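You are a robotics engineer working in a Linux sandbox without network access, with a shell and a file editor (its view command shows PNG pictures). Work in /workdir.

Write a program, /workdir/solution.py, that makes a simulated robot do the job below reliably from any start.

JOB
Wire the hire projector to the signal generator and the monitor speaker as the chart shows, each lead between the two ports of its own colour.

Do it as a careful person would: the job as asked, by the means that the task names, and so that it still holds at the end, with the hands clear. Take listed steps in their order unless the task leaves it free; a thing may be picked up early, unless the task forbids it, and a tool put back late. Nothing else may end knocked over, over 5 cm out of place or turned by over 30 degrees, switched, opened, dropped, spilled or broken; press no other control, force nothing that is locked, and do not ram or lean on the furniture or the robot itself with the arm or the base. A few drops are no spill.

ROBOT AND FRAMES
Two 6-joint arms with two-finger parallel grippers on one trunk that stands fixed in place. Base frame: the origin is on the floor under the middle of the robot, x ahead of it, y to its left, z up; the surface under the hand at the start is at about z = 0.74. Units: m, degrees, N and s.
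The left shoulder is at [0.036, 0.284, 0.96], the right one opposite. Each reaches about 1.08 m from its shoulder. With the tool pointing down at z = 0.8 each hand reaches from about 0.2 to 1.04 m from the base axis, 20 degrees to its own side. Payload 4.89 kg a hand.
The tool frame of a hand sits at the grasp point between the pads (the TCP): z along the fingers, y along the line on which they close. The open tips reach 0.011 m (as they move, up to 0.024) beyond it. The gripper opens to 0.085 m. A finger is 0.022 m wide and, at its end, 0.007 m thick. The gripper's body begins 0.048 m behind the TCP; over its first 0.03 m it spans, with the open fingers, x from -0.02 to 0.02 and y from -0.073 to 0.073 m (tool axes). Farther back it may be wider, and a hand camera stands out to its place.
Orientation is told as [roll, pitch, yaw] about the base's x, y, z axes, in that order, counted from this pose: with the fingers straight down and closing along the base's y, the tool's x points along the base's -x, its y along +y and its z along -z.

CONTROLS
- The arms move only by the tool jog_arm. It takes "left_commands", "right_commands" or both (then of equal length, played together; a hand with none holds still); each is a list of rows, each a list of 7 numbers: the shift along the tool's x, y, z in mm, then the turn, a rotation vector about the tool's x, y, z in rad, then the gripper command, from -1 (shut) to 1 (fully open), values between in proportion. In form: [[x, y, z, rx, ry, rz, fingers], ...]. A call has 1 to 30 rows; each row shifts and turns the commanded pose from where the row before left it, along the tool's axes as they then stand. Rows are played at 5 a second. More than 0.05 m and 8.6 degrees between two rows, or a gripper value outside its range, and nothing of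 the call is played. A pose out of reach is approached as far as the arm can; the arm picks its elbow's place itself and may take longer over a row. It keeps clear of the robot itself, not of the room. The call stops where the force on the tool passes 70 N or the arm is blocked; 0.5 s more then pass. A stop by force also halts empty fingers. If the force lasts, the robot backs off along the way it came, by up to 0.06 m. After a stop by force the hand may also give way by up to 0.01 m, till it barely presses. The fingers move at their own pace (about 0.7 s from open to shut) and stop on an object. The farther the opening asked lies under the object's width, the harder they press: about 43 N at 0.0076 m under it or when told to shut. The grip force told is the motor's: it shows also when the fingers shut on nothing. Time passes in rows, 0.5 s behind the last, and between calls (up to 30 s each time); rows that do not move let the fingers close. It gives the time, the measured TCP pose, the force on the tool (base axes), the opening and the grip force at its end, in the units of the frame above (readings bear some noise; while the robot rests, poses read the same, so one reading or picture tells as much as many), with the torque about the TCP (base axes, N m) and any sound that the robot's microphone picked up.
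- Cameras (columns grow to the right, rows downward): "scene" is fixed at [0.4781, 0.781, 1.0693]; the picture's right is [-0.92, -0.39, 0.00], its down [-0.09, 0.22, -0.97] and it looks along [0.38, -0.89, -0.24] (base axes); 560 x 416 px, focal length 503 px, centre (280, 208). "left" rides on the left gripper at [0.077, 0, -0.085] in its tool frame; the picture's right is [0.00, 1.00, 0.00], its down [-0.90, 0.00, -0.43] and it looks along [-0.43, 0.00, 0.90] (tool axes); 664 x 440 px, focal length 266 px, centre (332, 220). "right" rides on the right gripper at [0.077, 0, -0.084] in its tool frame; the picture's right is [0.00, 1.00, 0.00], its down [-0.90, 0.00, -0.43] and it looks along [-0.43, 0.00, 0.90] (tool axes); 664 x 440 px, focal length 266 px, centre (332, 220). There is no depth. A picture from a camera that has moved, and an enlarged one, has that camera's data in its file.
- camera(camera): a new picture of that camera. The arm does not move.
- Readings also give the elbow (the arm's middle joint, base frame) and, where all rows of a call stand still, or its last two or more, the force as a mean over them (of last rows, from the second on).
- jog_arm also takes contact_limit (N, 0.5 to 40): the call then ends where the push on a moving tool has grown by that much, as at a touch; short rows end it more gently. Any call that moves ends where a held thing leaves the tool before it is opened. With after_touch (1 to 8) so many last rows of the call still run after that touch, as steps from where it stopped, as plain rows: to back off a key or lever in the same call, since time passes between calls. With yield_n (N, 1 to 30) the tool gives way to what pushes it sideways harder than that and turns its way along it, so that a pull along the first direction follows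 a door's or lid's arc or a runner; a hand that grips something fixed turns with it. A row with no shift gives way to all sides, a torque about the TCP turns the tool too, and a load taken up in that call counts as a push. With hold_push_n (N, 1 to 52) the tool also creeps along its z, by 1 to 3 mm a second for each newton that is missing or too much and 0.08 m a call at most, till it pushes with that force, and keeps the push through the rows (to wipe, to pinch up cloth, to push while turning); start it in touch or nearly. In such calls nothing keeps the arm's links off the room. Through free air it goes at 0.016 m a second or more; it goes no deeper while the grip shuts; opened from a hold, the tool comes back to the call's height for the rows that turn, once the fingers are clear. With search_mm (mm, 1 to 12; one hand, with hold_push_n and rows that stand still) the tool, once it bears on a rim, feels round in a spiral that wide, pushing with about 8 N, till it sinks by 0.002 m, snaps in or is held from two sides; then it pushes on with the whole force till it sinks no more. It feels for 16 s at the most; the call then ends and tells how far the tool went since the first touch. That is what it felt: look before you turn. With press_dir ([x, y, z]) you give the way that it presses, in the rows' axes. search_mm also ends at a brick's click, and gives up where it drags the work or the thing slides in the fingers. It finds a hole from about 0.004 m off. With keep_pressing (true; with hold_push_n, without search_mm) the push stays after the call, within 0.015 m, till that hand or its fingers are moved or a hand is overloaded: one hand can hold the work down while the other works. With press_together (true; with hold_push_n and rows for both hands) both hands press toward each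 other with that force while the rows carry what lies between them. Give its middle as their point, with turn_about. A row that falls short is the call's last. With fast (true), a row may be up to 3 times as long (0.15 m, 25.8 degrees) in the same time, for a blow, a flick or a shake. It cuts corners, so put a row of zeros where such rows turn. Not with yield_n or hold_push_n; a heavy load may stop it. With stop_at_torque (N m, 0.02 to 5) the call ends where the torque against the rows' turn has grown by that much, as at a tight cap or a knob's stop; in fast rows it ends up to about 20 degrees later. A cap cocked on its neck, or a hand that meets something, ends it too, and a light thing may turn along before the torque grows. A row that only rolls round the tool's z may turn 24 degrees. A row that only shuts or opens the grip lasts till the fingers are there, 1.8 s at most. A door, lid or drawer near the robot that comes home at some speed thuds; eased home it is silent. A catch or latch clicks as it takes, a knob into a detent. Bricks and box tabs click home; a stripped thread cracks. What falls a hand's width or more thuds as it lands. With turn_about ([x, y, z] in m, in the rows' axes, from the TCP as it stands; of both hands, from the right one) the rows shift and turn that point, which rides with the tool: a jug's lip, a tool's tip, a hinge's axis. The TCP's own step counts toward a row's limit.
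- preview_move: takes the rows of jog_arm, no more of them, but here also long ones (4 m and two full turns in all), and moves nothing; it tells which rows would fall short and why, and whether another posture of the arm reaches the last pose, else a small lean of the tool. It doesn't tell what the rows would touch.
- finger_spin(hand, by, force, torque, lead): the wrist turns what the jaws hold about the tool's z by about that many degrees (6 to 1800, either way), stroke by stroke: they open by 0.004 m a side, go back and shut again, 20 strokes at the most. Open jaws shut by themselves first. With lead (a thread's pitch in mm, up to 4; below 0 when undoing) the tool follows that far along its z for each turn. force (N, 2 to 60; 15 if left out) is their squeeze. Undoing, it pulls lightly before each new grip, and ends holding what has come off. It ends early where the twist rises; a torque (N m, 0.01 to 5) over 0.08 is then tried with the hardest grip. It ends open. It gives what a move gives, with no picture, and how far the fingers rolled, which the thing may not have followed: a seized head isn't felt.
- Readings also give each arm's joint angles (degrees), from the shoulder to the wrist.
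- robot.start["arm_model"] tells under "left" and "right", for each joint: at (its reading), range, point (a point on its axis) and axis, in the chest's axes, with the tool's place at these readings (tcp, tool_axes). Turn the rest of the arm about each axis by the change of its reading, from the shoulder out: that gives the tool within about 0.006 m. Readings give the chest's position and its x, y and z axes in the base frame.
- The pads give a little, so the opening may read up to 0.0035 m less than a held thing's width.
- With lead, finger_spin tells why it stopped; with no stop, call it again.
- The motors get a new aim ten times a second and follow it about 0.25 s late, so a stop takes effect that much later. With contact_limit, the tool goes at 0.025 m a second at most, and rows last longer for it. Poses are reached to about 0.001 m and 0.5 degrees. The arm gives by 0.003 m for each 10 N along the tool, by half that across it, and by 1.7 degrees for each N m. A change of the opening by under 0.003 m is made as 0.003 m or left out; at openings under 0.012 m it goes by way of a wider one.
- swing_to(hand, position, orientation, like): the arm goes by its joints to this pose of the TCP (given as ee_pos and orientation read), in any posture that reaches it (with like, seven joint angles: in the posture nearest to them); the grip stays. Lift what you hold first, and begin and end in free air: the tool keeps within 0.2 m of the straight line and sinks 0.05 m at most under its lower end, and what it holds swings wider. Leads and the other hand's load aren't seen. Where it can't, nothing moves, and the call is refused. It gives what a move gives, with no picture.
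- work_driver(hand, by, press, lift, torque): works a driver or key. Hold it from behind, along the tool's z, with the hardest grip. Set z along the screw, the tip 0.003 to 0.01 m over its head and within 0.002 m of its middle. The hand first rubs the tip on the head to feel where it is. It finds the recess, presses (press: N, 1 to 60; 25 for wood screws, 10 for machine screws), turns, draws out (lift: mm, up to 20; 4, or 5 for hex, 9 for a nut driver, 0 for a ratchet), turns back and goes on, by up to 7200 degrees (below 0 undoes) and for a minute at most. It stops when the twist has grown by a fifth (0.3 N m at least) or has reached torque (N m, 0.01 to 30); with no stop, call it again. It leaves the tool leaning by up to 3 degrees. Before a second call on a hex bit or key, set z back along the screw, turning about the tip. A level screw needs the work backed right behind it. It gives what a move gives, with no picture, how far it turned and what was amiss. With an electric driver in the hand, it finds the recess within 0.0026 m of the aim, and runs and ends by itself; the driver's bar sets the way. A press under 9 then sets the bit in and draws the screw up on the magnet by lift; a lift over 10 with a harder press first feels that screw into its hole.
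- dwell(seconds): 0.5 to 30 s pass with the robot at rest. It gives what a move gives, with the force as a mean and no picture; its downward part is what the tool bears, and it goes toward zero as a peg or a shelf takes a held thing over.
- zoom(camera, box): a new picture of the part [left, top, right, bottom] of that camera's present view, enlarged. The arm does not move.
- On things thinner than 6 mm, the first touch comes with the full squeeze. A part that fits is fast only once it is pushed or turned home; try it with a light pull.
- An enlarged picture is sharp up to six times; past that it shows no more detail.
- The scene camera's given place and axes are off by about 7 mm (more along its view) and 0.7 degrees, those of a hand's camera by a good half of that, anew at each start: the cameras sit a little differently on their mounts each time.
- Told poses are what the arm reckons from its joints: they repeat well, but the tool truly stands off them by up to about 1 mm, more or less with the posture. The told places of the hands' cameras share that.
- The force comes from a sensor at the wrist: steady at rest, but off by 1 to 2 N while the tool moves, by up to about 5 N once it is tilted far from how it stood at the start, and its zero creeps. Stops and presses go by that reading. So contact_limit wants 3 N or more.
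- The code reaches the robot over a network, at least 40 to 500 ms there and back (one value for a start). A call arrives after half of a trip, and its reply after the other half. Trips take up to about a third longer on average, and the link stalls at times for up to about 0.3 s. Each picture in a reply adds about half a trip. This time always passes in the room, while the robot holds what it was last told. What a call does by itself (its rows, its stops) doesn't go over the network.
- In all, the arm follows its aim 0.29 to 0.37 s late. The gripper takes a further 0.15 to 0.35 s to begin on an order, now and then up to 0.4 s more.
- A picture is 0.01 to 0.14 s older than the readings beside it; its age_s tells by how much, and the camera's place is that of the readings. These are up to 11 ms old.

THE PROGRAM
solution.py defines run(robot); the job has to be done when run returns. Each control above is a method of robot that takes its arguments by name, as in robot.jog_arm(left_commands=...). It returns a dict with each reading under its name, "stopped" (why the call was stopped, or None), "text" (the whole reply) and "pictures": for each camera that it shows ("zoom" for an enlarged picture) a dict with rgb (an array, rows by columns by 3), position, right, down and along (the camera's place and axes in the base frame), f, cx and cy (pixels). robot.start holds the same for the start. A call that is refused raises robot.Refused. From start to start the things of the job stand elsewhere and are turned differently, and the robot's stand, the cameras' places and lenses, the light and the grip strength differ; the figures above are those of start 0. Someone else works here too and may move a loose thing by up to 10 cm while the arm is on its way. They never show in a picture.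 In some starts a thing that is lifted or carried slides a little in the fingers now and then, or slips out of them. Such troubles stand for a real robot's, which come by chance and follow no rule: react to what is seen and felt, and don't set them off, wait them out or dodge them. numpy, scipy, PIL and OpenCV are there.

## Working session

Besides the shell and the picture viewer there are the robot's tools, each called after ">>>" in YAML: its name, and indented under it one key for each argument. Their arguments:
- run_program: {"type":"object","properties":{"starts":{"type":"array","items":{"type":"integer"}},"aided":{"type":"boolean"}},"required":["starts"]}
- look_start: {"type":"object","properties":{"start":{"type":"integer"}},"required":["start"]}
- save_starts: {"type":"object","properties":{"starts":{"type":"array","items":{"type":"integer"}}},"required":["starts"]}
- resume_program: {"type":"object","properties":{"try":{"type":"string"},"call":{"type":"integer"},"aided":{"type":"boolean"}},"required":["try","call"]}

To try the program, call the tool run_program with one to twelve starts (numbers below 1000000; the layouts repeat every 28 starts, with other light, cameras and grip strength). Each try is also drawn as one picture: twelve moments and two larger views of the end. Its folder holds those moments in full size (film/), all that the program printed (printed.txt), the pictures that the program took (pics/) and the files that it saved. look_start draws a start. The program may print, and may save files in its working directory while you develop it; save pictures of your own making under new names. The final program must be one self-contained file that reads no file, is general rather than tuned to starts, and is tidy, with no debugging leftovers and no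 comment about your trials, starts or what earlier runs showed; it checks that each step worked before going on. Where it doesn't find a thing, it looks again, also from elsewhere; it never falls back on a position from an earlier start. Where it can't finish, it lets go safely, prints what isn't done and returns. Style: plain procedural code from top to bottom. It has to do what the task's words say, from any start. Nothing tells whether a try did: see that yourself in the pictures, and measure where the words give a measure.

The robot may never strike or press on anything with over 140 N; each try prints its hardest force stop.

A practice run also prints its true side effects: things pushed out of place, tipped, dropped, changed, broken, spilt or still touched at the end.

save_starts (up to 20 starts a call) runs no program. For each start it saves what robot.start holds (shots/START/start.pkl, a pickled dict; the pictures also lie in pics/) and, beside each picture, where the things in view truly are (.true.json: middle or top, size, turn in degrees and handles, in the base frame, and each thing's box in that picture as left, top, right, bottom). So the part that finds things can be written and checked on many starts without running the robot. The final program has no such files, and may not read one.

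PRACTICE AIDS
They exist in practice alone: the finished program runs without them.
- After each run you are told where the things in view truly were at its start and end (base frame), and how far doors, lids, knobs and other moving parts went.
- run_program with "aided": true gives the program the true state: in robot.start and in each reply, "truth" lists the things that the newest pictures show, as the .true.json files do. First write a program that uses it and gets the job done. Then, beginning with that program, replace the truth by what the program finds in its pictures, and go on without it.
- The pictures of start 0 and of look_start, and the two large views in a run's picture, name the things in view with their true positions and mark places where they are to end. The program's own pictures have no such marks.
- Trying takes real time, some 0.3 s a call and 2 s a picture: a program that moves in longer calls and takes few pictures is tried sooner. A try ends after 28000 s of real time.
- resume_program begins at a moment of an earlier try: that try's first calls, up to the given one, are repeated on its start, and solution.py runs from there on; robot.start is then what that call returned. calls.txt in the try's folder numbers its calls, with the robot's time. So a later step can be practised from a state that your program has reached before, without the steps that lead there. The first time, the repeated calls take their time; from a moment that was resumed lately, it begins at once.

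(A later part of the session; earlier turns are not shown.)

```bash
cd /workdir; ls; cat build.sh; wc -l src/*; cat src/10_head.py src/20_motion.py
```

```text
base.py
body1.py
body2.py
build.sh
e1.py
ed.py
lg.sh
lib.py
lib2.py
mont.py
pics
resume.py
runs
sheet.py
shots
show.py
solution.py
src
src_v1
src_v2
src_v3
st.sh
start0
t_ba.py
t_ba2.py
t_blk.py
t_case.py
t_coarse.py
t_col.py
t_dim.py
t_face.py
t_find.py
t_g.py
t_hole.py
t_hue.py
t_mosaic.py
t_one.py
t_w.py
tools.py
v
cd /workdir; cat src/10_head.py src/dbg.py src/[2-9]0_*.py src/dbg_end.py > solution.py; python -c "import solution"
   69 src/10_head.py
  116 src/20_motion.py
   71 src/30_camera.py
  216 src/40_ports.py
  142 src/50_plugs.py
  160 src/60_holds.py
  240 src/70_handle.py
  194 src/80_main.py
   17 src/dbg.py
   25 src/dbg_end.py
   46 src/exp1.py
   24 src/exp2.py
   37 src/exp3.py
    9 src/exp4.py
 1366 total
"""Wire the projector to the signal generator and the speaker, each lead between the ports of its colour.

The hand cameras find the ports and are calibrated on them. Then each plug is found on the table,
gripped from above, carried to its port, pushed home and checked.
"""
import re
from itertools import product

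import cv2
import numpy as np
from scipy.ndimage import map_coordinates
from scipy.optimize import least_squares, minimize
from scipy.spatial.transform import Rotation

# The equipment, in m. Ports are listed by their distance from the panel's first port, to the right.
PANELS = {
    'generator': {'green': 0.0, 'blue': 0.032, 'red': 0.064, 'black': 0.104, 'white': 0.147},
    'projector': {'green': 0.0, 'blue': 0.032, 'red': 0.064, 'black': 0.104, 'yellow': 0.144,
                  'white': 0.180, 'orange': 0.218},
    'speaker': {'orange': 0.0},
}
# Each case: its left and right end along the panel, its depth and its height.
CASES = {'generator': (-0.028, 0.178, 0.16, 0.08), 'projector': (-0.029, 0.247, 0.16, 0.095),
         'speaker': (-0.07, 0.07, 0.16, 0.2)}
LEADS = {'black': ('generator', 'projector'), 'blue': ('generator', 'projector'),
         'green': ('generator', 'projector'), 'red': ('generator', 'projector'),
         'white': ('generator', 'projector'), 'orange': ('projector', 'speaker')}
HUES = {'green': (85, 175), 'blue': (200, 260), 'red': (-25, 11), 'orange': (11, 36), 'yellow': (36, 65)}
# How the leads' log(red / green) and log(blue / green) differ from those of the table top.
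TINTS = {'green': (-0.92, -0.4), 'blue': (-0.52, 0.77), 'red': (1.04, 0.09), 'orange': (0.62, -0.55)}
PORT_HEIGHT = 0.042
CABLE_LENGTH = 0.37
PLUG_RADIUS = 0.006
PLUG_HALF_LENGTH = 0.015
PLUG_WIDTH = dict.fromkeys(LEADS, 0.012) | {'black': 0.021}
PIN_LENGTH = dict.fromkeys(LEADS, 0.012) | {'black': 0.009}

# The robot.
TABLE_Z = 0.74
SIDE = {'left': 1, 'right': -1}
NEAR_DEVICES = {'left': ('generator', 'projector'), 'right': ('projector', 'speaker')}
ARM_LENGTH, WRIST_OFFSET, WRIST_LINK, WRIST_TO_TCP = 0.817, 0.134, 0.1, 0.242
OPEN = 0.085
MOST_ROWS = 30
GIVE = 0.0003  # m for each N on the tool
# The gripper and its camera as boxes in the tool's frame: the range in x, the half width in y, the range in z.
GRIPPER = [(-0.011, 0.011, 0.022, 0.0, 0.022), (-0.016, 0.016, 0.04, -0.02, 0.0), (-0.018, 0.018, 0.058, -0.04, -0.02),
           (-0.02, 0.02, 0.073, -0.08, -0.04), (-0.056, 0.1, 0.03, -0.12, -0.074), (-0.042, 0.042, 0.042, -0.2, -0.08)]

# The handling.
# The tilt of the fingers for each device; at the tall speaker the gripper has to lean farther back.
TILT = {'generator': np.radians(15), 'projector': np.radians(15), 'speaker': np.radians(24)}
GRIP_PUSH, SHOULDER_PUSH = 25, 46
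SAFE_Z = TABLE_Z + 0.245  # at this height the fingers pass over all the cases
PIN_DROP = 0.02
CABLE_WIDTH = 0.004
EASY_SPAN = 0.27
STIFF_LENGTH = 0.08  # held farther from its plug than this, a cable only drags the plug along
CELL = 0.001
UP = np.array([0.0, 0.0, 1.0])
FINGERS_DOWN = np.diag([-1.0, 1.0, -1.0])

state = {}


class Trouble(Exception):
    """A step did not work; the message says what was seen or felt."""


# ---------------------------------------------------------------- moving

def unit(v):
    return v / np.linalg.norm(v)


def heading(yaw):
    return np.array([np.cos(yaw), np.sin(yaw), 0.0])


def tool_axes(yaw, tilt, roll=0.0):
    """Tool axes with the fingers tilted from straight down toward the heading yaw (rad)."""
    return Rotation.from_euler('xyz', [roll, -tilt, yaw]).as_matrix() @ FINGERS_DOWN


def tool_angles(axes):
    roll, pitch, yaw = Rotation.from_matrix(axes @ FINGERS_DOWN).as_euler('xyz')
    return np.array([yaw, -pitch, roll])


def pose(hand):
    roll, pitch, yaw = np.radians(state['reply'][hand + '_orientation'])
    return np.array(state['reply'][hand + '_ee_pos']), tool_axes(yaw, -pitch, roll)


def reading(hand, name):
    return np.array(state['reply'][hand + '_' + name])


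def play(robot, hand, rows, **options):
    """Play rows of shifts and turns with the hand's present opening; tell why they stopped, if they did."""
    fingers = float(np.clip(2 * state[hand]['opening'] / OPEN - 1, -1, 1))
    rows = [[float(v) for v in row] + [fingers] for row in rows]
    state['reply'] = robot.jog_arm(**{hand + '_commands': rows}, **options)
    for heard in re.findall(r'heard:(.*)', state['reply']['text']):
        state['sounds'].update(re.findall(r'\w+', heard))
    return state['reply']['stopped']


def travel(robot, hand, path, step=0.045, **options):
    """Go in straight lines through a list of (position, axes); tell why that ended early, if it did."""
    poses = [pose(hand)]
    for goal, goal_axes in path:
        start, end = np.r_[poses[-1][0], tool_angles(poses[-1][1])], np.r_[goal, tool_angles(goal_axes)]
        count = int(max(np.linalg.norm((end - start)[:3]) / step, np.linalg.norm((end - start)[3:]) / 0.14)) + 1
        poses += [(between[:3], tool_axes(*between[3:])) for between in np.linspace(start, end, count + 1)[1:]]
    for first in range(0, len(poses) - 1, MOST_ROWS):
        part = poses[first:first + MOST_ROWS + 1]
        stopped = play(robot, hand, [np.r_[(there - here) @ axes * 1000, Rotation.from_matrix(axes.T @ turned).as_rotvec()]
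                                     for (here, axes), (there, turned) in zip(part, part[1:])], **options)
        if stopped:
            return stopped
        if np.linalg.norm(pose(hand)[0] - part[-1][0]) > 0.008 or np.linalg.norm(pose(hand)[1] - part[-1][1]) > 0.1:
            debug('SHORT', pose(hand)[0] - part[-1][0], state['reply']['text'])
            return 'the arm fell short of its aim'
    return None


def move(robot, hand, position, axes=None, **options):
    return travel(robot, hand, [(position, pose(hand)[1] if axes is None else axes)], **options)


def nudge(robot, hand, *shifts):
    """Shift the hand's aim by small steps from where it lies now, whatever load the arm bears."""
    return play(robot, hand, [np.r_[shift @ pose(hand)[1] * 1000, 0, 0, 0] for shift in shifts])


def set_opening(robot, hand, opening):
    state[hand]['opening'] = opening
    play(robot, hand, [np.zeros(6)])


def shoulder(hand):
    return np.add(state['reply']['chest position'], state['arm_model'][hand]['point'][0])


def spare_reach(hand, position, axes):
    """How much farther the arm could stretch with its tool at this pose."""
    wrist = position - axes[:, 2] * WRIST_TO_TCP - shoulder(hand)
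    pan = np.arctan2(wrist[1], wrist[0]) + SIDE[hand] * np.arcsin(min(WRIST_OFFSET / np.hypot(*wrist[:2]), 1))
    joint = wrist - WRIST_LINK * unit(np.cross(axes[:, 2], np.cross(UP, heading(pan))))
    return ARM_LENGTH - np.hypot(joint @ heading(pan), joint[2])


def nearer_hand(spot):
    return 'left' if spot[1] > 0 else 'right'


def overhead(hand, position, axes):
    """The point at a safe height over a position, drawn toward the shoulder as far as the arm's reach asks."""
    point = np.r_[position[:2], max(position[2], SAFE_Z)]
    while spare_reach(hand, point, axes) < 0.01:
        point[:2] += 0.005 * unit(shoulder(hand)[:2] - point[:2])
    return point


def go(robot, hand, position, axes):
    """Take the empty hand up, over the cases and down to a pose."""
    now, now_axes = pose(hand)
    if np.linalg.norm(position - now) > 0.002:
        path = [(overhead(hand, now, now_axes), now_axes), (overhead(hand, position, axes), axes), (position, axes)]
        stopped = travel(robot, hand, path)
        if stopped:
            raise Trouble('the %s hand was stopped on its way: %s' % (hand, stopped))


def park(robot, hand):
    go(robot, hand, np.array([0.55, SIDE[hand] * 0.5, TABLE_Z + 0.3]), tool_axes(0, 0))


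def come_over(robot, hand, position, axes):
    """Park the other hand, then bring this one to a pose."""
    park(robot, 'left' if hand == 'right' else 'right')
    go(robot, hand, position, axes)
```

```bash
cd /workdir; cat src/30_camera.py src/40_ports.py
```

```text
# ---------------------------------------------------------------- cameras

def corrected(raw, error):
    """A picture with the camera's mounting error (shift and turn, in its own axes) taken out."""
    axes = np.array([raw['right'], raw['down'], raw['along']])
    return {'rgb': raw['rgb'], 'f': raw['f'], 'centre': np.array([raw['cx'], raw['cy']]), 'raw': raw,
            'position': raw['position'] + axes.T @ error[:3],
            'axes': Rotation.from_rotvec(error[3:]).as_matrix() @ axes}


def project(view, points):
    local = (points - view['position']) @ view['axes'].T
    return view['centre'] + view['f'] * local[..., :2] / np.maximum(local[..., 2:], 0.01)


def on_plane(view, pixels, point, normal):
    """Where the lines of sight through these pixels meet a plane."""
    rays = ((pixels - view['centre']) / view['f']) @ view['axes'][:2] + view['axes'][2]
    return view['position'] + rays * ((point - view['position']) @ normal / (rays @ normal))[..., None]


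def in_picture(view, points, margin=0):
    pixels = project(view, points)
    return np.all((pixels > margin) & (pixels < np.array(view['rgb'].shape[1::-1]) - margin), axis=-1)


def sample(view, image, points):
    """The values of an image of this view at a two-dimensional array of points."""
    pixels = (project(view, points) - 0.5).astype(np.float32)
    return cv2.remap(image, pixels[..., 0], pixels[..., 1], cv2.INTER_LINEAR, borderMode=cv2.BORDER_REPLICATE)


def camera_at(hand, position, axes):
    """The hand's camera as it would stand with the tool at this pose."""
    lens = state[hand]['lens']
    right, down, along = lens['axes'] @ axes.T
    raw = dict(lens['raw'], position=position + axes @ lens['position'], right=right, down=down, along=along)
    return corrected(raw, state[hand]['error'])


def facing(hand, target, axes, distance):
    """The tool position from which the camera has the target in the middle of its picture."""
    view = camera_at(hand, np.zeros(3), axes)
    return target - view['axes'][2] * distance - view['position']


def look(robot, hand, target=None, times=1):
    """Take a picture with the hand's camera, enlarged around a point if one is given."""
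    if target is None:
        return corrected(robot.camera(camera=hand)['pictures'][hand], state[hand]['error'])
    view = camera_at(hand, *pose(hand))
    half = view['centre'] / times
    middle = np.clip(project(view, target), half, 2 * view['centre'] - half)
    box = [int(round(v)) for v in np.r_[middle - half, middle + half]]
    return corrected(robot.zoom(camera=hand, box=box)['pictures']['zoom'], state[hand]['error'])


def blur(image, sigma):
    return cv2.GaussianBlur(image.astype(np.float32), (0, 0), sigma)


def ramp(value, low, high):
    return np.clip((value - low) / (high - low), 0, 1)


def hue_offset(hue, colour):
    """How many degrees a hue lies outside the colour's range; below zero inside it."""
    low, high = HUES[colour]
    return np.abs((hue - (low + high) / 2 + 180) % 360 - 180) - (high - low) / 2


# ---------------------------------------------------------------- finding the ports

def panel_point(panel, distance, height):
    x, y, yaw = panel
    return np.array([x + distance * np.sin(yaw), y - distance * np.cos(yaw), height])


def port(device, colour):
    """A port's middle and the direction into it."""
    panel = state['panels'][device]
    return panel_point(panel, PANELS[device][colour], state['port_z']), heading(panel[2])


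def coloured_discs(view):
    """Upright coloured discs of a port's size at a port's height, as (colour, middle)."""
    hue, saturation, value = cv2.split(cv2.cvtColor(blur(view['rgb'], 0.6) / 255, cv2.COLOR_RGB2HSV))
    found = []
    for colour in HUES:
        for least in (0.3, 0.45, 0.6, 0.72):
            mask = (hue_offset(hue, colour) < 0) & (saturation > least) & (value > 0.06)
            for outline in cv2.findContours(mask.astype(np.uint8), cv2.RETR_EXTERNAL, cv2.CHAIN_APPROX_NONE)[0]:
                pixels = outline[:, 0] + 0.5
                if len(pixels) < 12:
                    continue
                middle = on_plane(view, pixels.mean(0), UP * (TABLE_Z + PORT_HEIGHT), UP)
                if not 0.1 < middle[0] - view['position'][0] < 0.6:
                    continue
                rim = on_plane(view, pixels, middle, heading(0))
                radii = np.linalg.norm(rim - rim.mean(0), axis=1)
                known = any(c == colour and np.linalg.norm(m - middle) < 0.01 for c, m in found)
                if 0.0068 < radii.mean() < 0.0115 and radii.std() < 0.0014 and not known:
                    found.append((colour, middle))
    return found


def rough_panels(view):
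    """Sort the discs into panels: for each device seen, the middles of its ports by colour."""
    discs = coloured_discs(view)
    panels = {}
    for device in ('projector', 'generator', 'speaker'):
        ports, best = PANELS[device], {}
        for colour, middle in discs:
            if colour not in ports:
                continue
            row = {}
            for other, place in discs:
                gap = ports.get(other, 9) - ports[colour]
                if (abs(place[1] - middle[1] + gap) < 0.005 + 0.08 * abs(gap)
                        and abs(place[0] - middle[0]) < 0.006 + 0.2 * abs(gap)):
                    row[other] = place
            if device == 'speaker':
                end = panels.get('projector', {}).get('yellow')
                fits = end is not None and middle[1] < end[1] - 0.14 and abs(middle[0] - end[0]) < 0.11
            else:
                fits = len(row) >= 3 and ('yellow' in row) == (device == 'projector')
                fits = fits and (device == 'projector' or 'projector' in panels)
            if fits and len(row) > len(best):
                best = row
        if best:
            panels[device] = best
            discs = [(c, m) for c, m in discs if m is not best.get(c)]
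    return panels


def find_hole(view, middle, inward, colour, reach):
    """Match a port's opening near where it is expected; give its middle, or None if it doesn't show."""
    if not in_picture(view, middle, 15):
        return None
    cell, across = 0.0002, np.cross(UP, inward)
    half = np.array([50, 25] if colour == 'black' else [24, 24])
    spread = int(reach / cell)
    wide, high = np.meshgrid(*[np.arange(-n, n + 1) * cell for n in half])
    if colour == 'black':
        pattern = np.exp(-(np.maximum(np.abs(wide) - 0.0081, np.abs(high) - 0.0033) / 0.0005) ** 2)
    else:
        pattern = ramp(np.hypot(wide, high), 0.0019, 0.0025)
    wide, high = np.meshgrid(*[np.arange(-n, n + 1) * cell for n in half + spread])
    rgb = view['rgb'].astype(np.float32)
    patch = np.log(sample(view, rgb, middle + wide[..., None] * across + high[..., None] * UP).max(2) + 10)
    match = cv2.matchTemplate(blur(patch, 1.5) - blur(patch, 8), blur(pattern, 1.5) - blur(pattern, 8),
                              cv2.TM_CCOEFF_NORMED)
    i, j = np.array(np.unravel_index(match[1:-1, 1:-1].argmax(), match[1:-1, 1:-1].shape)) + 1
    if match[i, j] < (0.5 if colour == 'black' else 0.7):
        return None
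    shift = [k - spread + np.clip((a - c) / min(2 * (a - 2 * b + c), -1e-9), -1, 1)
             for k, (a, b, c) in ((j, match[i, j - 1:j + 2]), (i, match[i - 1:i + 2, j]))]
    hole = middle + cell * (shift[0] * across + shift[1] * UP)
    if colour in HUES:
        ring = hole + 0.0045 * np.array([[UP, -UP, across, -across]])
        hue = cv2.cvtColor(sample(view, rgb, ring) / 255, cv2.COLOR_RGB2HSV)[0, :, 0]
        if np.median(hue_offset(hue, colour)) > 15:
            return None
    return hole


def sight_ports(hand, view, reach):
    """All ports that show in a picture, as (picture, device, colour, pixel, weight)."""
    sightings = []
    for device in NEAR_DEVICES[hand]:
        for colour in PANELS[device]:
            hole = find_hole(view, *port(device, colour), colour, reach)
            if hole is not None:
                sightings.append((view['raw'], device, colour, project(view, hole), 1.0))
    return sightings


def adjust(hand, sightings):
    """Fit the camera's mounting error and the panels' places to all sightings; give the median misfit."""
    devices = NEAR_DEVICES[hand]
    start = np.r_[state[hand]['error'], state['port_z'], np.ravel([state['panels'][device] for device in devices])]
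    pictures = {id(raw): raw for raw, *_ in sightings}

    def misfits(x):
        views = {key: corrected(raw, x[:6]) for key, raw in pictures.items()}
        panels = dict(zip(devices, x[7:].reshape(-1, 3)))
        parts = [x[:6] / [0.05, 0.05, 0.08, 0.08, 0.08, 0.08], x[9::3] / 0.5, (x[6:] - start[6:])]
        for raw, device, colour, pixel, weight in sightings:
            view, point = views[id(raw)], panel_point(panels[device], PANELS[device][colour], x[6])
            scale = 1000 * (point - view['position']) @ view['axes'][2] / view['f']
            parts.append((project(view, point) - pixel) * scale * weight)
        return np.concatenate(parts)

    fit = least_squares(misfits, start, x_scale=0.01, loss='soft_l1', f_scale=0.2)
    state[hand]['error'], state['port_z'] = fit.x[:6], fit.x[6]
    state['panels'].update(zip(devices, fit.x[7:].reshape(-1, 3)))
    return np.median(np.abs(fit.fun[-2 * len(sightings):])) / 1000


def locate_panels(robot, hand):
    """Look along the row of devices until this hand's two are seen; give the rough sightings."""
    wanted = NEAR_DEVICES[hand]
    for x, y, z in ((0.7, 0.13, 0.18), (0.68, 0.25, 0.2), (0.68, 0.02, 0.2), (0.62, 0.13, 0.24), (0.74, 0.18, 0.15)):
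        move(robot, hand, np.array([x, SIDE[hand] * y, TABLE_Z + z]), tool_axes(0, 0.56))
        view = look(robot, hand)
        panels = rough_panels(view)
        if all(device in panels for device in wanted):
            break
    else:
        raise Trouble('the %s hand does not see the ports of the %s and the %s' % (hand, *wanted))
    sightings = []
    for device in wanted:
        ports = panels[device]
        first = np.mean([middle[:2] + [0, PANELS[device][c]] for c, middle in ports.items()], axis=0)
        state['panels'][device] = np.r_[first, 0.0]
        sightings += [(view['raw'], device, c, project(view, middle), 0.2) for c, middle in ports.items()]
    return sightings


def survey(robot, hand):
    """Measure the ports from several sides, which also calibrates the hand's camera."""
    near = ('projector', 'blue') if hand == 'left' else ('projector', 'black')
    far = ('generator', 'red') if hand == 'left' else ('speaker', 'orange')
    looks = [(near, 0, 35, 0.2, 0.012), (near, 35, 20, 0.2, 0.012), (near, 0, 0, 0.22, 0.007), (near, -35, 20, 0.2, 0.007),
             (far, -25, 25, 0.22, 0.012), (far, 25, 25, 0.22, 0.007), (far, 0, 20, 0.19, 0.007)]
    for farther in (0, 0.02, 0.04):
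        state[hand]['error'] = np.zeros(6)
        sightings = locate_panels(robot, hand)
        adjust(hand, sightings)
        for target, yaw, tilt, distance, reach in looks:
            axes = tool_axes(*np.radians([yaw, tilt]))
            middle = port(*target)[0]
            move(robot, hand, facing(hand, middle, axes, distance + farther), axes)
            sightings += sight_ports(hand, look(robot, hand, middle, 2), reach)
            misfit = adjust(hand, sightings)
        debug('survey', hand, len(sightings), misfit * 1000, state[hand]['error'] * 1000, state['port_z'], state['panels'])
        if misfit < 0.0005 and len(sightings) >= 25:
            return
    raise Trouble('the pictures of the %s hand do not agree on the ports' % hand)


def follow_panel(robot, device):
    """Find a device again by the coloured rings of its ports, in case it has been pushed; give the picture."""
    rings = {colour: distance for colour, distance in PANELS[device].items() if colour in HUES}
    panel, centre = state['panels'][device], np.mean(list(rings.values()))
    middle = panel_point(panel, centre, state['port_z'])
    hand, axes = nearer_hand(middle), tool_axes(0, np.radians(20))
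    come_over(robot, hand, facing(hand, middle, axes, 0.33), axes)
    view = look(robot, hand, middle, 2)
    hue, saturation, _ = cv2.split(cv2.cvtColor(blur(view['rgb'], 0.6) / 255, cv2.COLOR_RGB2HSV))
    masks = {colour: blur((hue_offset(hue, colour) < 0) * ramp(saturation, 0.35, 0.55), 1.5) for colour in rings}
    angles = np.radians(np.r_[np.arange(0, 360, 45), np.arange(0, 181, 45)])
    radii, weights = np.repeat([0.0065, 0.0115], [8, 5]), np.repeat([1 / 8, -1 / 5], [8, 5])

    def match(shifts, turn):
        right = np.cross(heading(panel[2] + turn), UP)
        outline = radii[:, None] * (np.outer(np.cos(angles), right) + np.outer(np.sin(angles), UP))
        return np.mean([sample(view, masks[colour], middle + shifts[:, None] + (distance - centre) * right + outline)
                        @ weights for colour, distance in rings.items()], axis=0) - 0.3 * abs(turn)

    for reach in (0.015, 0.11):
        shift, turn = np.zeros(3), 0.0
        for steps, turn_step in ((np.arange(-reach, reach, 0.003), 0.06), (0.0007 * np.arange(-8, 9), 0.012)):
            shifts = shift + np.array(list(product(steps, steps, [0])))
            turns = turn + turn_step * np.arange(-6, 7)
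            scores = np.array([match(shifts, trial) for trial in turns])
            i, j = np.unravel_index(scores.argmax(), scores.shape)
            shift, turn = shifts[j], turns[i]
        debug('follow', device, float(scores.max()), shift * 1000, float(np.degrees(turn)))
        if scores.max() > 0.78:
            yaw = panel[2] + turn
            state['panels'][device] = np.r_[panel_point([*(middle + shift)[:2], yaw], -centre, 0)[:2], yaw]
            break
    return view


def prepare(robot):
    state.update(reply=robot.start, arm_model=robot.start['arm_model'], panels={}, port_z=TABLE_Z + PORT_HEIGHT,
                 seated=set(), loose={colour: [] for colour in LEADS}, sought=set(), sounds=set(),
                 moves=dict.fromkeys(LEADS, 0), misses=dict.fromkeys(LEADS, 0), laid={})
    for hand in SIDE:
        raw, (position, axes) = robot.start['pictures'][hand], pose(hand)
        lens = {'raw': raw, 'position': axes.T @ (raw['position'] - position),
                'axes': np.array([raw['right'], raw['down'], raw['along']]) @ axes}
        state[hand] = {'lens': lens, 'error': np.zeros(6), 'opening': OPEN, 'aim': 0.0}
```

```bash
cd /workdir; cat src/50_plugs.py src/60_holds.py
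```

```text
# ---------------------------------------------------------------- finding the plugs

def solids():
    """The cases and the seated plugs as boxes: origin, axes (inward, right, up), low corner, high corner."""
    boxes = []
    for device, panel in state['panels'].items():
        left, right, depth, height = CASES[device]
        origin, inward = panel_point(panel, 0, TABLE_Z), heading(panel[2])
        axes = np.array([inward, np.cross(inward, UP), UP])
        boxes.append((origin, axes, (-0.003, left - 0.003, 0), (depth, right + 0.003, height + 0.003)))
        for colour in PANELS[device]:
            if (device, colour) in state['seated']:
                half = PLUG_WIDTH[colour] / 2 + 0.002
                boxes.append((port(device, colour)[0], axes, (-0.042, -half, -0.008), (0, half, 0.008)))
    return boxes


def table_map(hand, view):
    """The picture redrawn on the table top, with a layer for each lead that tells where it shows."""
    level = UP * (TABLE_Z + PLUG_RADIUS)
    size = np.array(view['rgb'].shape[1::-1])
    outline = on_plane(view, size * np.array([[0, 0], [1, 0], [1, 1], [0, 1]]), level, UP)[:, :2]
    origin = np.maximum(outline.min(0), view['position'][:2] - [0.2, 0.4])
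    end = np.minimum(outline.max(0), view['position'][:2] + [0.33, 0.4])
    x, y = np.meshgrid(*[np.arange(a, b, CELL) for a, b in zip(origin, end)], indexing='ij')
    points = np.stack([x, y, np.full(x.shape, level[2])], axis=-1)
    hidden = np.zeros(view['rgb'].shape[:2], np.uint8)
    boxes = [base + np.array(list(product(*zip(low, high)))) @ axes for base, axes, low, high in solids()]
    for corners in boxes + finger_corners(hand):
        cv2.fillConvexPoly(hidden, cv2.convexHull(project(view, corners).astype(np.int32)), 1)
    framed = in_picture(view, points, 1)
    seen = framed & (sample(view, hidden, points) == 0)

    light = np.log(sample(view, blur(view['rgb'], 0.4 * CELL * view['f'] / 0.28), points) + 8)
    tone = np.stack([light.mean(2), light[..., 0] - light[..., 1], light[..., 2] - light[..., 1]], axis=-1)
    usual = np.median(tone[seen], axis=0)
    bare = (seen & (np.linalg.norm((tone - usual) / [0.6, 0.08, 0.08], axis=-1) < 1))[..., None]
    tone -= (blur(tone * bare, 18) + 0.01 * usual) / (blur(bare, 18)[..., None] + 0.01)
    brightness, tint = tone[..., 0], tone[..., 1:]
    strength = np.linalg.norm(tint, axis=-1) + 1e-6
    layers = {}
    for colour, full in TINTS.items():
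        share = tint @ full / np.dot(full, full)
        layers[colour] = ramp(share, 0.3, 0.6) * ramp(tint @ unit(np.array(full)) / strength, 0.85, 0.93)
    grey = (1 - ramp(strength, 0.3, 0.4)) * ramp(tint[..., 1] - 0.5 * tint[..., 0] + 0.03 * np.minimum(brightness, 0), 0.05, 0.12)
    layers['white'] = grey * ramp(brightness, -0.4, -0.2)
    wider_than_white_plugs = cv2.getStructuringElement(cv2.MORPH_ELLIPSE, (17, 17))
    glare = cv2.morphologyEx(np.uint8(layers['white'] * seen > 0.4), cv2.MORPH_OPEN, wider_than_white_plugs)
    layers['black'] = np.where(glare, grey, grey - layers['white'])
    not_table = np.pad(np.uint8((blur(grey, 2) > 0.1) | ~framed), 45, constant_values=1)
    seen &= cv2.morphologyEx(not_table, cv2.MORPH_OPEN, np.ones((45, 45)))[45:-45, 45:-45] == 0
    layers = {colour: (layer * seen).astype(np.float32) for colour, layer in layers.items()}
    return {'view': view, 'origin': origin, 'framed': framed.astype(np.float32), 'seen': seen.astype(np.float32),
            'layers': layers, 'any': np.minimum(sum(layers.values()), 1)}


def finger_corners(hand):
    """A box around the fingers, which hide what lies behind them."""
    position, axes = pose(hand)
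    half = float(reading(hand, 'finger_gap')) / 2
    boxes = []
    for side in (-1, 1):
        tip = [(x, side * (half + y), 0.023 - 0.25 * half) for x in (-0.013, 0.013) for y in (-0.001, 0.009)]
        root = [(x, side * y, -0.05) for x in (-0.02, 0.02) for y in (0, 0.075)]
        boxes.append(position + np.array(tip + root) @ axes.T)
    return boxes


def patch(table, layer, place, along, across, outside=0.0):
    """A layer's values on a grid laid out from a place (x, y, yaw), ahead of it and to its left."""
    a, b = np.meshgrid(along, across, indexing='ij')
    x = place[0] + a * np.cos(place[2]) - b * np.sin(place[2]) - table['origin'][0]
    y = place[1] + a * np.sin(place[2]) + b * np.cos(place[2]) - table['origin'][1]
    return map_coordinates(layer, [x / CELL, y / CELL], order=1, cval=outside)


def seen_from(place, point):
    """How far a point lies ahead of a place and to its left."""
    dx, dy = point[:2] - place[:2]
    return np.array([dx * np.cos(place[2]) + dy * np.sin(place[2]), dy * np.cos(place[2]) - dx * np.sin(place[2])])


def ahead(place, distance):
    return place + distance * heading(place[2])


def span(low, high):
    return np.arange(low, high + 0.0005, 0.001)


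def plug_fit(table, colour, place):
    """How well a plug's outline fits at a place, up to 1: body, pin and cable, and none of its colour around."""
    half, front = PLUG_WIDTH[colour] / 2, PLUG_HALF_LENGTH
    along, across = span(-0.0345, 0.0345), span(-half - 0.0045, half + 0.0045)
    own, anything = [patch(table, layer, place, along, across) for layer in (table['layers'][colour], table['any'])]
    a, b = np.meshgrid(along, np.abs(across), indexing='ij')
    body = (np.abs(a) < front) & (b < half)
    sides = (np.abs(a) < front) & (b > half)
    shoulders = (np.abs(np.abs(a) - front - 0.003) < 0.003) & (b < half) & (b > np.where(a < 0, 0.004, half - 0.003))
    tail, beyond = (b < 0.002) & (a < -front), (b < 0.002) & (a > front + PIN_LENGTH[colour] + 0.001)
    filled = 0.55 * own + 0.45 * anything
    return (filled[body].mean() - 0.7 * own[sides].mean() - 0.5 * own[shoulders].mean()
            + 0.3 * (filled[tail].mean() - own[beyond].mean() - 1))


def fit_plug(table, colour, trials):
    """Refine the best of some trial places; give the fit and the place (x, y, yaw of the body)."""
    place = max(trials, key=lambda trial: plug_fit(table, colour, trial))
    simplex = place + np.vstack([np.zeros(3), np.diag([0.002, 0.002, 0.12])])
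    fit = minimize(lambda trial: -plug_fit(table, colour, trial), place, method='Nelder-Mead',
                   options={'initial_simplex': simplex, 'xatol': 0.001, 'fatol': 0.001})
    return -fit.fun, fit.x


def find_plugs(table, colour):
    """The loose plugs of one colour, the best first, each as its fit and its place."""
    thick = blur(table['layers'][colour], 0.35 * PLUG_WIDTH[colour] / CELL)
    found = []
    for _ in range(10):
        i, j = np.unravel_index(thick.argmax(), thick.shape)
        if thick[i, j] < 0.45:
            break
        cv2.circle(thick, (int(j), int(i)), 14, 0, -1)
        middle = table['origin'] + CELL * np.array([i, j])
        score, place = fit_plug(table, colour, [ahead(np.r_[middle, yaw], shift) for shift in (-0.007, 0, 0.007)
                                                for yaw in np.radians(np.arange(-180, 180, 15))])
        if all(patch(table, table[layer], place, span(-0.035, front), span(-0.01, 0.01)).mean() > 0.93
               for layer, front in (('framed', 0.027), ('seen', 0.008))):
            found.append((score, place))
    plugs = []
    for score, place in sorted(found, key=lambda pair: -pair[0]):
        apart = [np.abs(seen_from(other, place)) > [0.035, 0.8 * PLUG_WIDTH[colour]] for _, other in plugs]
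        if score > 0.45 and all(np.any(gaps) for gaps in apart):
            plugs.append((score, place))
    return plugs


def look_down(robot, hand, spot, times=2):
    """Map the table around a spot from above."""
    axes = tool_axes(0, 0)
    come_over(robot, hand, overhead(hand, [np.clip(spot[0] + 0.02, 0.6, 0.9), spot[1], TABLE_Z], axes), axes)
    return table_map(hand, look(robot, hand, np.array([spot[0] - 0.03, spot[1], TABLE_Z]), times))


# ---------------------------------------------------------------- choosing where to grip and where to lay down

def open_ends(colour):
    return [device for device in LEADS[colour] if (device, colour) not in state['seated']]


def depth_under(colour, point):
    """How far a point lies inside the bow in which a lead hangs once both its ends are in."""
    first, second = [port(device, colour)[0] for device in LEADS[colour]]
    middle = (first + second) / 2
    aside = abs(point[1] - middle[1])
    return min(first[1] - middle[1] + 0.02 - aside, point[0] - middle[0] + 0.17 - 0.8 * max(aside - 0.06, 0))


def is_enclosed(point):
    return any(depth_under(colour, point) > 0 for colour in LEADS if not open_ends(colour))


def grip_back(tilt):
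    """How far the TCP stands behind a plug's middle when the tilted pads hold the rear part of its body."""
    return 0.014 + 0.022 * np.sin(tilt) - 0.011 * np.cos(tilt) - 0.004 * np.tan(tilt)


def grip_pose(place, tilt):
    """The tool's pose with its fingertips on the table at a place."""
    height = 0.022 * np.cos(tilt) + 0.011 * abs(np.sin(tilt)) + 0.0014
    return np.array([place[0], place[1], TABLE_Z + height]), tool_axes(place[2], tilt)


def has_room(hand, position, axes):
    """Whether the arm reaches a pose and its gripper stays clear of the cases and the seated plugs."""
    points = [point for x0, x1, half, z0, z1 in GRIPPER
              for point in product(np.linspace(x0, x1, 5), np.linspace(-half, half, 9), np.linspace(z0, z1, 4))]
    points = position + np.array(points) @ axes.T
    for origin, box_axes, low, high in solids():
        local = (points - origin) @ box_axes.T
        if np.any(np.all((local < high) & (local > [*low[:2], -1]), axis=1)):
            return False
    return spare_reach(hand, position, axes) > 0.008 and spare_reach(hand, np.r_[position[:2], SAFE_Z], axes) > -0.02


def clutter(table, place, along, inner, outer):
    """The area in mm2 that is not bare table in two strips, one on each side of a place."""
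    across = np.r_[-span(inner, outer), span(inner, outer)]
    return patch(table, table['any'] + 1 - table['seen'], place, span(*along), across, 1.0).sum()


def is_crossed(table, colour, place, along, half):
    others = sum(table['layers'][other] for other in TINTS if other != colour)
    return patch(table, others, place, span(*along), span(-half, half)).sum() > 12


def lies_free(table, colour, plug):
    """Whether the fingers can come down beside a plug and take nothing else with it."""
    half = PLUG_WIDTH[colour] / 2
    beside = clutter(table, plug, (-0.02, 0.012), half + 0.003, half + 0.013)
    in_front = clutter(table, plug, (0.016, 0.024), half + 0.001, half + 0.005)
    debug('   free?', colour, plug, float(beside), float(in_front))
    return beside + in_front < 15 and not is_crossed(table, colour, plug, (-0.018, 0.024), half + 0.002)


def lies_on_top(table, colour, plug):
    """Whether nothing lies across a plug, and nothing thicker than a cable where the fingers would come down."""
    half = PLUG_WIDTH[colour] / 2
    thick = cv2.morphologyEx(table['any'] + 1 - table['seen'], cv2.MORPH_OPEN, np.ones((9, 9)))
    beside = patch(table, thick, plug, span(-0.012, 0.012), np.outer([-1, 1], span(half + 0.005, half + 0.013)).ravel(), 1.0)
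    debug('   top?', float(beside.sum()))
    return beside.sum() < 40 and not is_crossed(table, colour, plug, (-0.014, 0.014), half - 0.002)


def trace_cable(table, colour, plug):
    """Places on the cable behind a plug, 5 mm apart from 30 mm on, each heading toward the plug."""
    filled = 0.6 * table['layers'][colour] + 0.4 * table['any'] + 0.35 * (table['framed'] - table['seen'])
    places = [ahead(plug, -0.02)]
    for _ in range(42):
        turns = np.linspace(-0.45, 0.45, 19)
        fits = [patch(table, filled, places[-1] + [0, 0, turn], span(-0.012, -0.002), span(-0.001, 0.001)).mean()
                - 0.1 * abs(turn) for turn in turns]
        if max(fits) < 0.3:
            break
        places.append(ahead(places[-1] + [0, 0, turns[np.argmax(fits)]], -0.005))
    return [np.r_[middle[:2], np.arctan2(*(front - back)[1::-1])]
            for front, middle, back in zip(places, places[2:], places[4:])]


def shows_cable(table, colour, place, length):
    return patch(table, table['layers'][colour], place, span(-length / 2, length / 2), span(-0.002, 0.002)).max(1)


def find_hold(table, colour, plug, hands, tilt):
    """The best way to take a plug: by its body if that lies free, or else by its cable, as near as can be.

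    A body that lies on or beside cables can also be taken with the fingertips raised above them.
    """
    cable = trace_cable(table, colour, plug)
    options = [(place, CABLE_WIDTH, 0.03 + 0.005 * number, 0) for number, place in enumerate(cable)
               if number > 1 and not is_enclosed(place) and shows_cable(table, colour, place, 0.02).mean() > 0.5
               and clutter(table, place, (-0.013, 0.013), 0.005, 0.015) < 15
               and not is_crossed(table, colour, place, (-0.013, 0.013), 0.005)]
    covered = any(shows_cable(table, colour, place, 0.006).min() < 0.3 for place in cable[:24] if is_enclosed(place))
    if lies_free(table, colour, plug):
        body = (ahead(plug, -grip_back(tilt)), PLUG_WIDTH[colour], grip_back(tilt), 0)
        options.insert(len(options) if covered else 0, body)
    elif lies_on_top(table, colour, plug):
        near = sum(covered or behind < STIFF_LENGTH for _, _, behind, _ in options)
        options.insert(near, (plug, PLUG_WIDTH[colour], 0, CABLE_WIDTH))
    holds = []
    for place, width, behind, raised in options:
        leans = (0,) if raised else (0, tilt) if width == CABLE_WIDTH else (tilt,)
        for backward, lean, hand in product((False, True), leans, hands):
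            grip = np.r_[place[:2], (place[2] + np.pi * (1 + backward)) % (2 * np.pi) - np.pi]
            if abs(grip[2]) < np.radians(75 if backward else 135) and has_room(hand, *grip_pose(grip, lean)):
                holds.append({'hand': hand, 'colour': colour, 'plug': plug, 'place': grip, 'tilt': lean,
                              'width': width, 'behind': behind, 'backward': backward, 'raised': raised})
                break
    return holds[3 * max(state['misses'][colour] - 1, 0) % len(holds)] if holds else None


def laying_place(hold, spot):
    """The place of the hand that lays a plug at a spot; held from the front, the plug is left lying crosswise."""
    if not hold['backward']:
        return ahead(spot, -hold['behind'])
    if hold['behind'] > STIFF_LENGTH:
        return np.r_[ahead(spot, -hold['behind'])[:2], hold['place'][2]]
    return ahead(np.r_[spot[:2], -np.copysign(np.radians(100), spot[2])], hold['behind'])


def free_spot(table, hold, wish, partner):
    """A place for a plug near the wished one: on bare table, in its cable's reach and under no other lead's bow.

    It heads away from the lead's other end, so that the cable doesn't spring when it is let go.
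    """
    colour, hand = hold['colour'], hold['hand']
    taken = table['any'] - 0.7 * table['layers'][colour] + 1 - table['seen']
    bows = [other for number, other in enumerate(LEADS) if number < list(LEADS).index(colour) or not open_ends(other)]
    front = state['panels']['projector'][0]
    along, across = span(-0.035, 0.035)[::2], span(-0.03, 0.03)[::2]
    spots = []
    for x, y in product(np.arange(front - 0.225, front - 0.035, 0.01), wish[1] + np.arange(-0.12, 0.121, 0.01)):
        dragged = np.arctan2(hold['plug'][1] - y, max(hold['plug'][0] - x, 0.02))
        spot = np.array([x, y, dragged if hold['behind'] > STIFF_LENGTH else np.clip(5 * (y - partner[1]), -0.8, 0.8)])
        place = laying_place(hold, spot)
        cost = patch(table, taken, spot, along, across, 1.0).sum() / 8
        cost += patch(table, taken, (x, y, 0), along, span(*sorted([0, wish[1] - y]))[::2], 1.0).sum() / 16
        cost += patch(table, taken, place, along / 3, across / 2, 1.0).sum() / 24
        cost += 100 * np.linalg.norm(spot[:2] - wish[:2]) + 5000 * max(front - 0.275 - place[0], 0)
        cost += 1000 * max([0] + [depth_under(other, ahead(spot, 0.035)) for other in bows])
        cost += 500 * max(np.linalg.norm(ahead(spot, -0.025)[:2] - partner[:2]) - EASY_SPAN + 0.02, 0)
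        if len(open_ends(colour)) == 2:
            cost += 500 * max(0.05 - (y - partner[1]) * np.sign(wish[1] - partner[1]), 0)
        elif np.linalg.norm(place[:2] - partner[:2]) > CABLE_LENGTH - hold['behind'] - 0.06:
            continue
        spots.append((cost, spot))
    for cost, spot in sorted(spots, key=lambda pair: pair[0]):
        if all(has_room(hand, *grip_pose(ahead(laying_place(hold, spot), way), hold['tilt'])) for way in (0, 0.03)):
            debug('   spot', spot, 'wish', wish, float(cost))
            return spot
    raise Trouble('there is no room to lay the %s plug' % colour)
```

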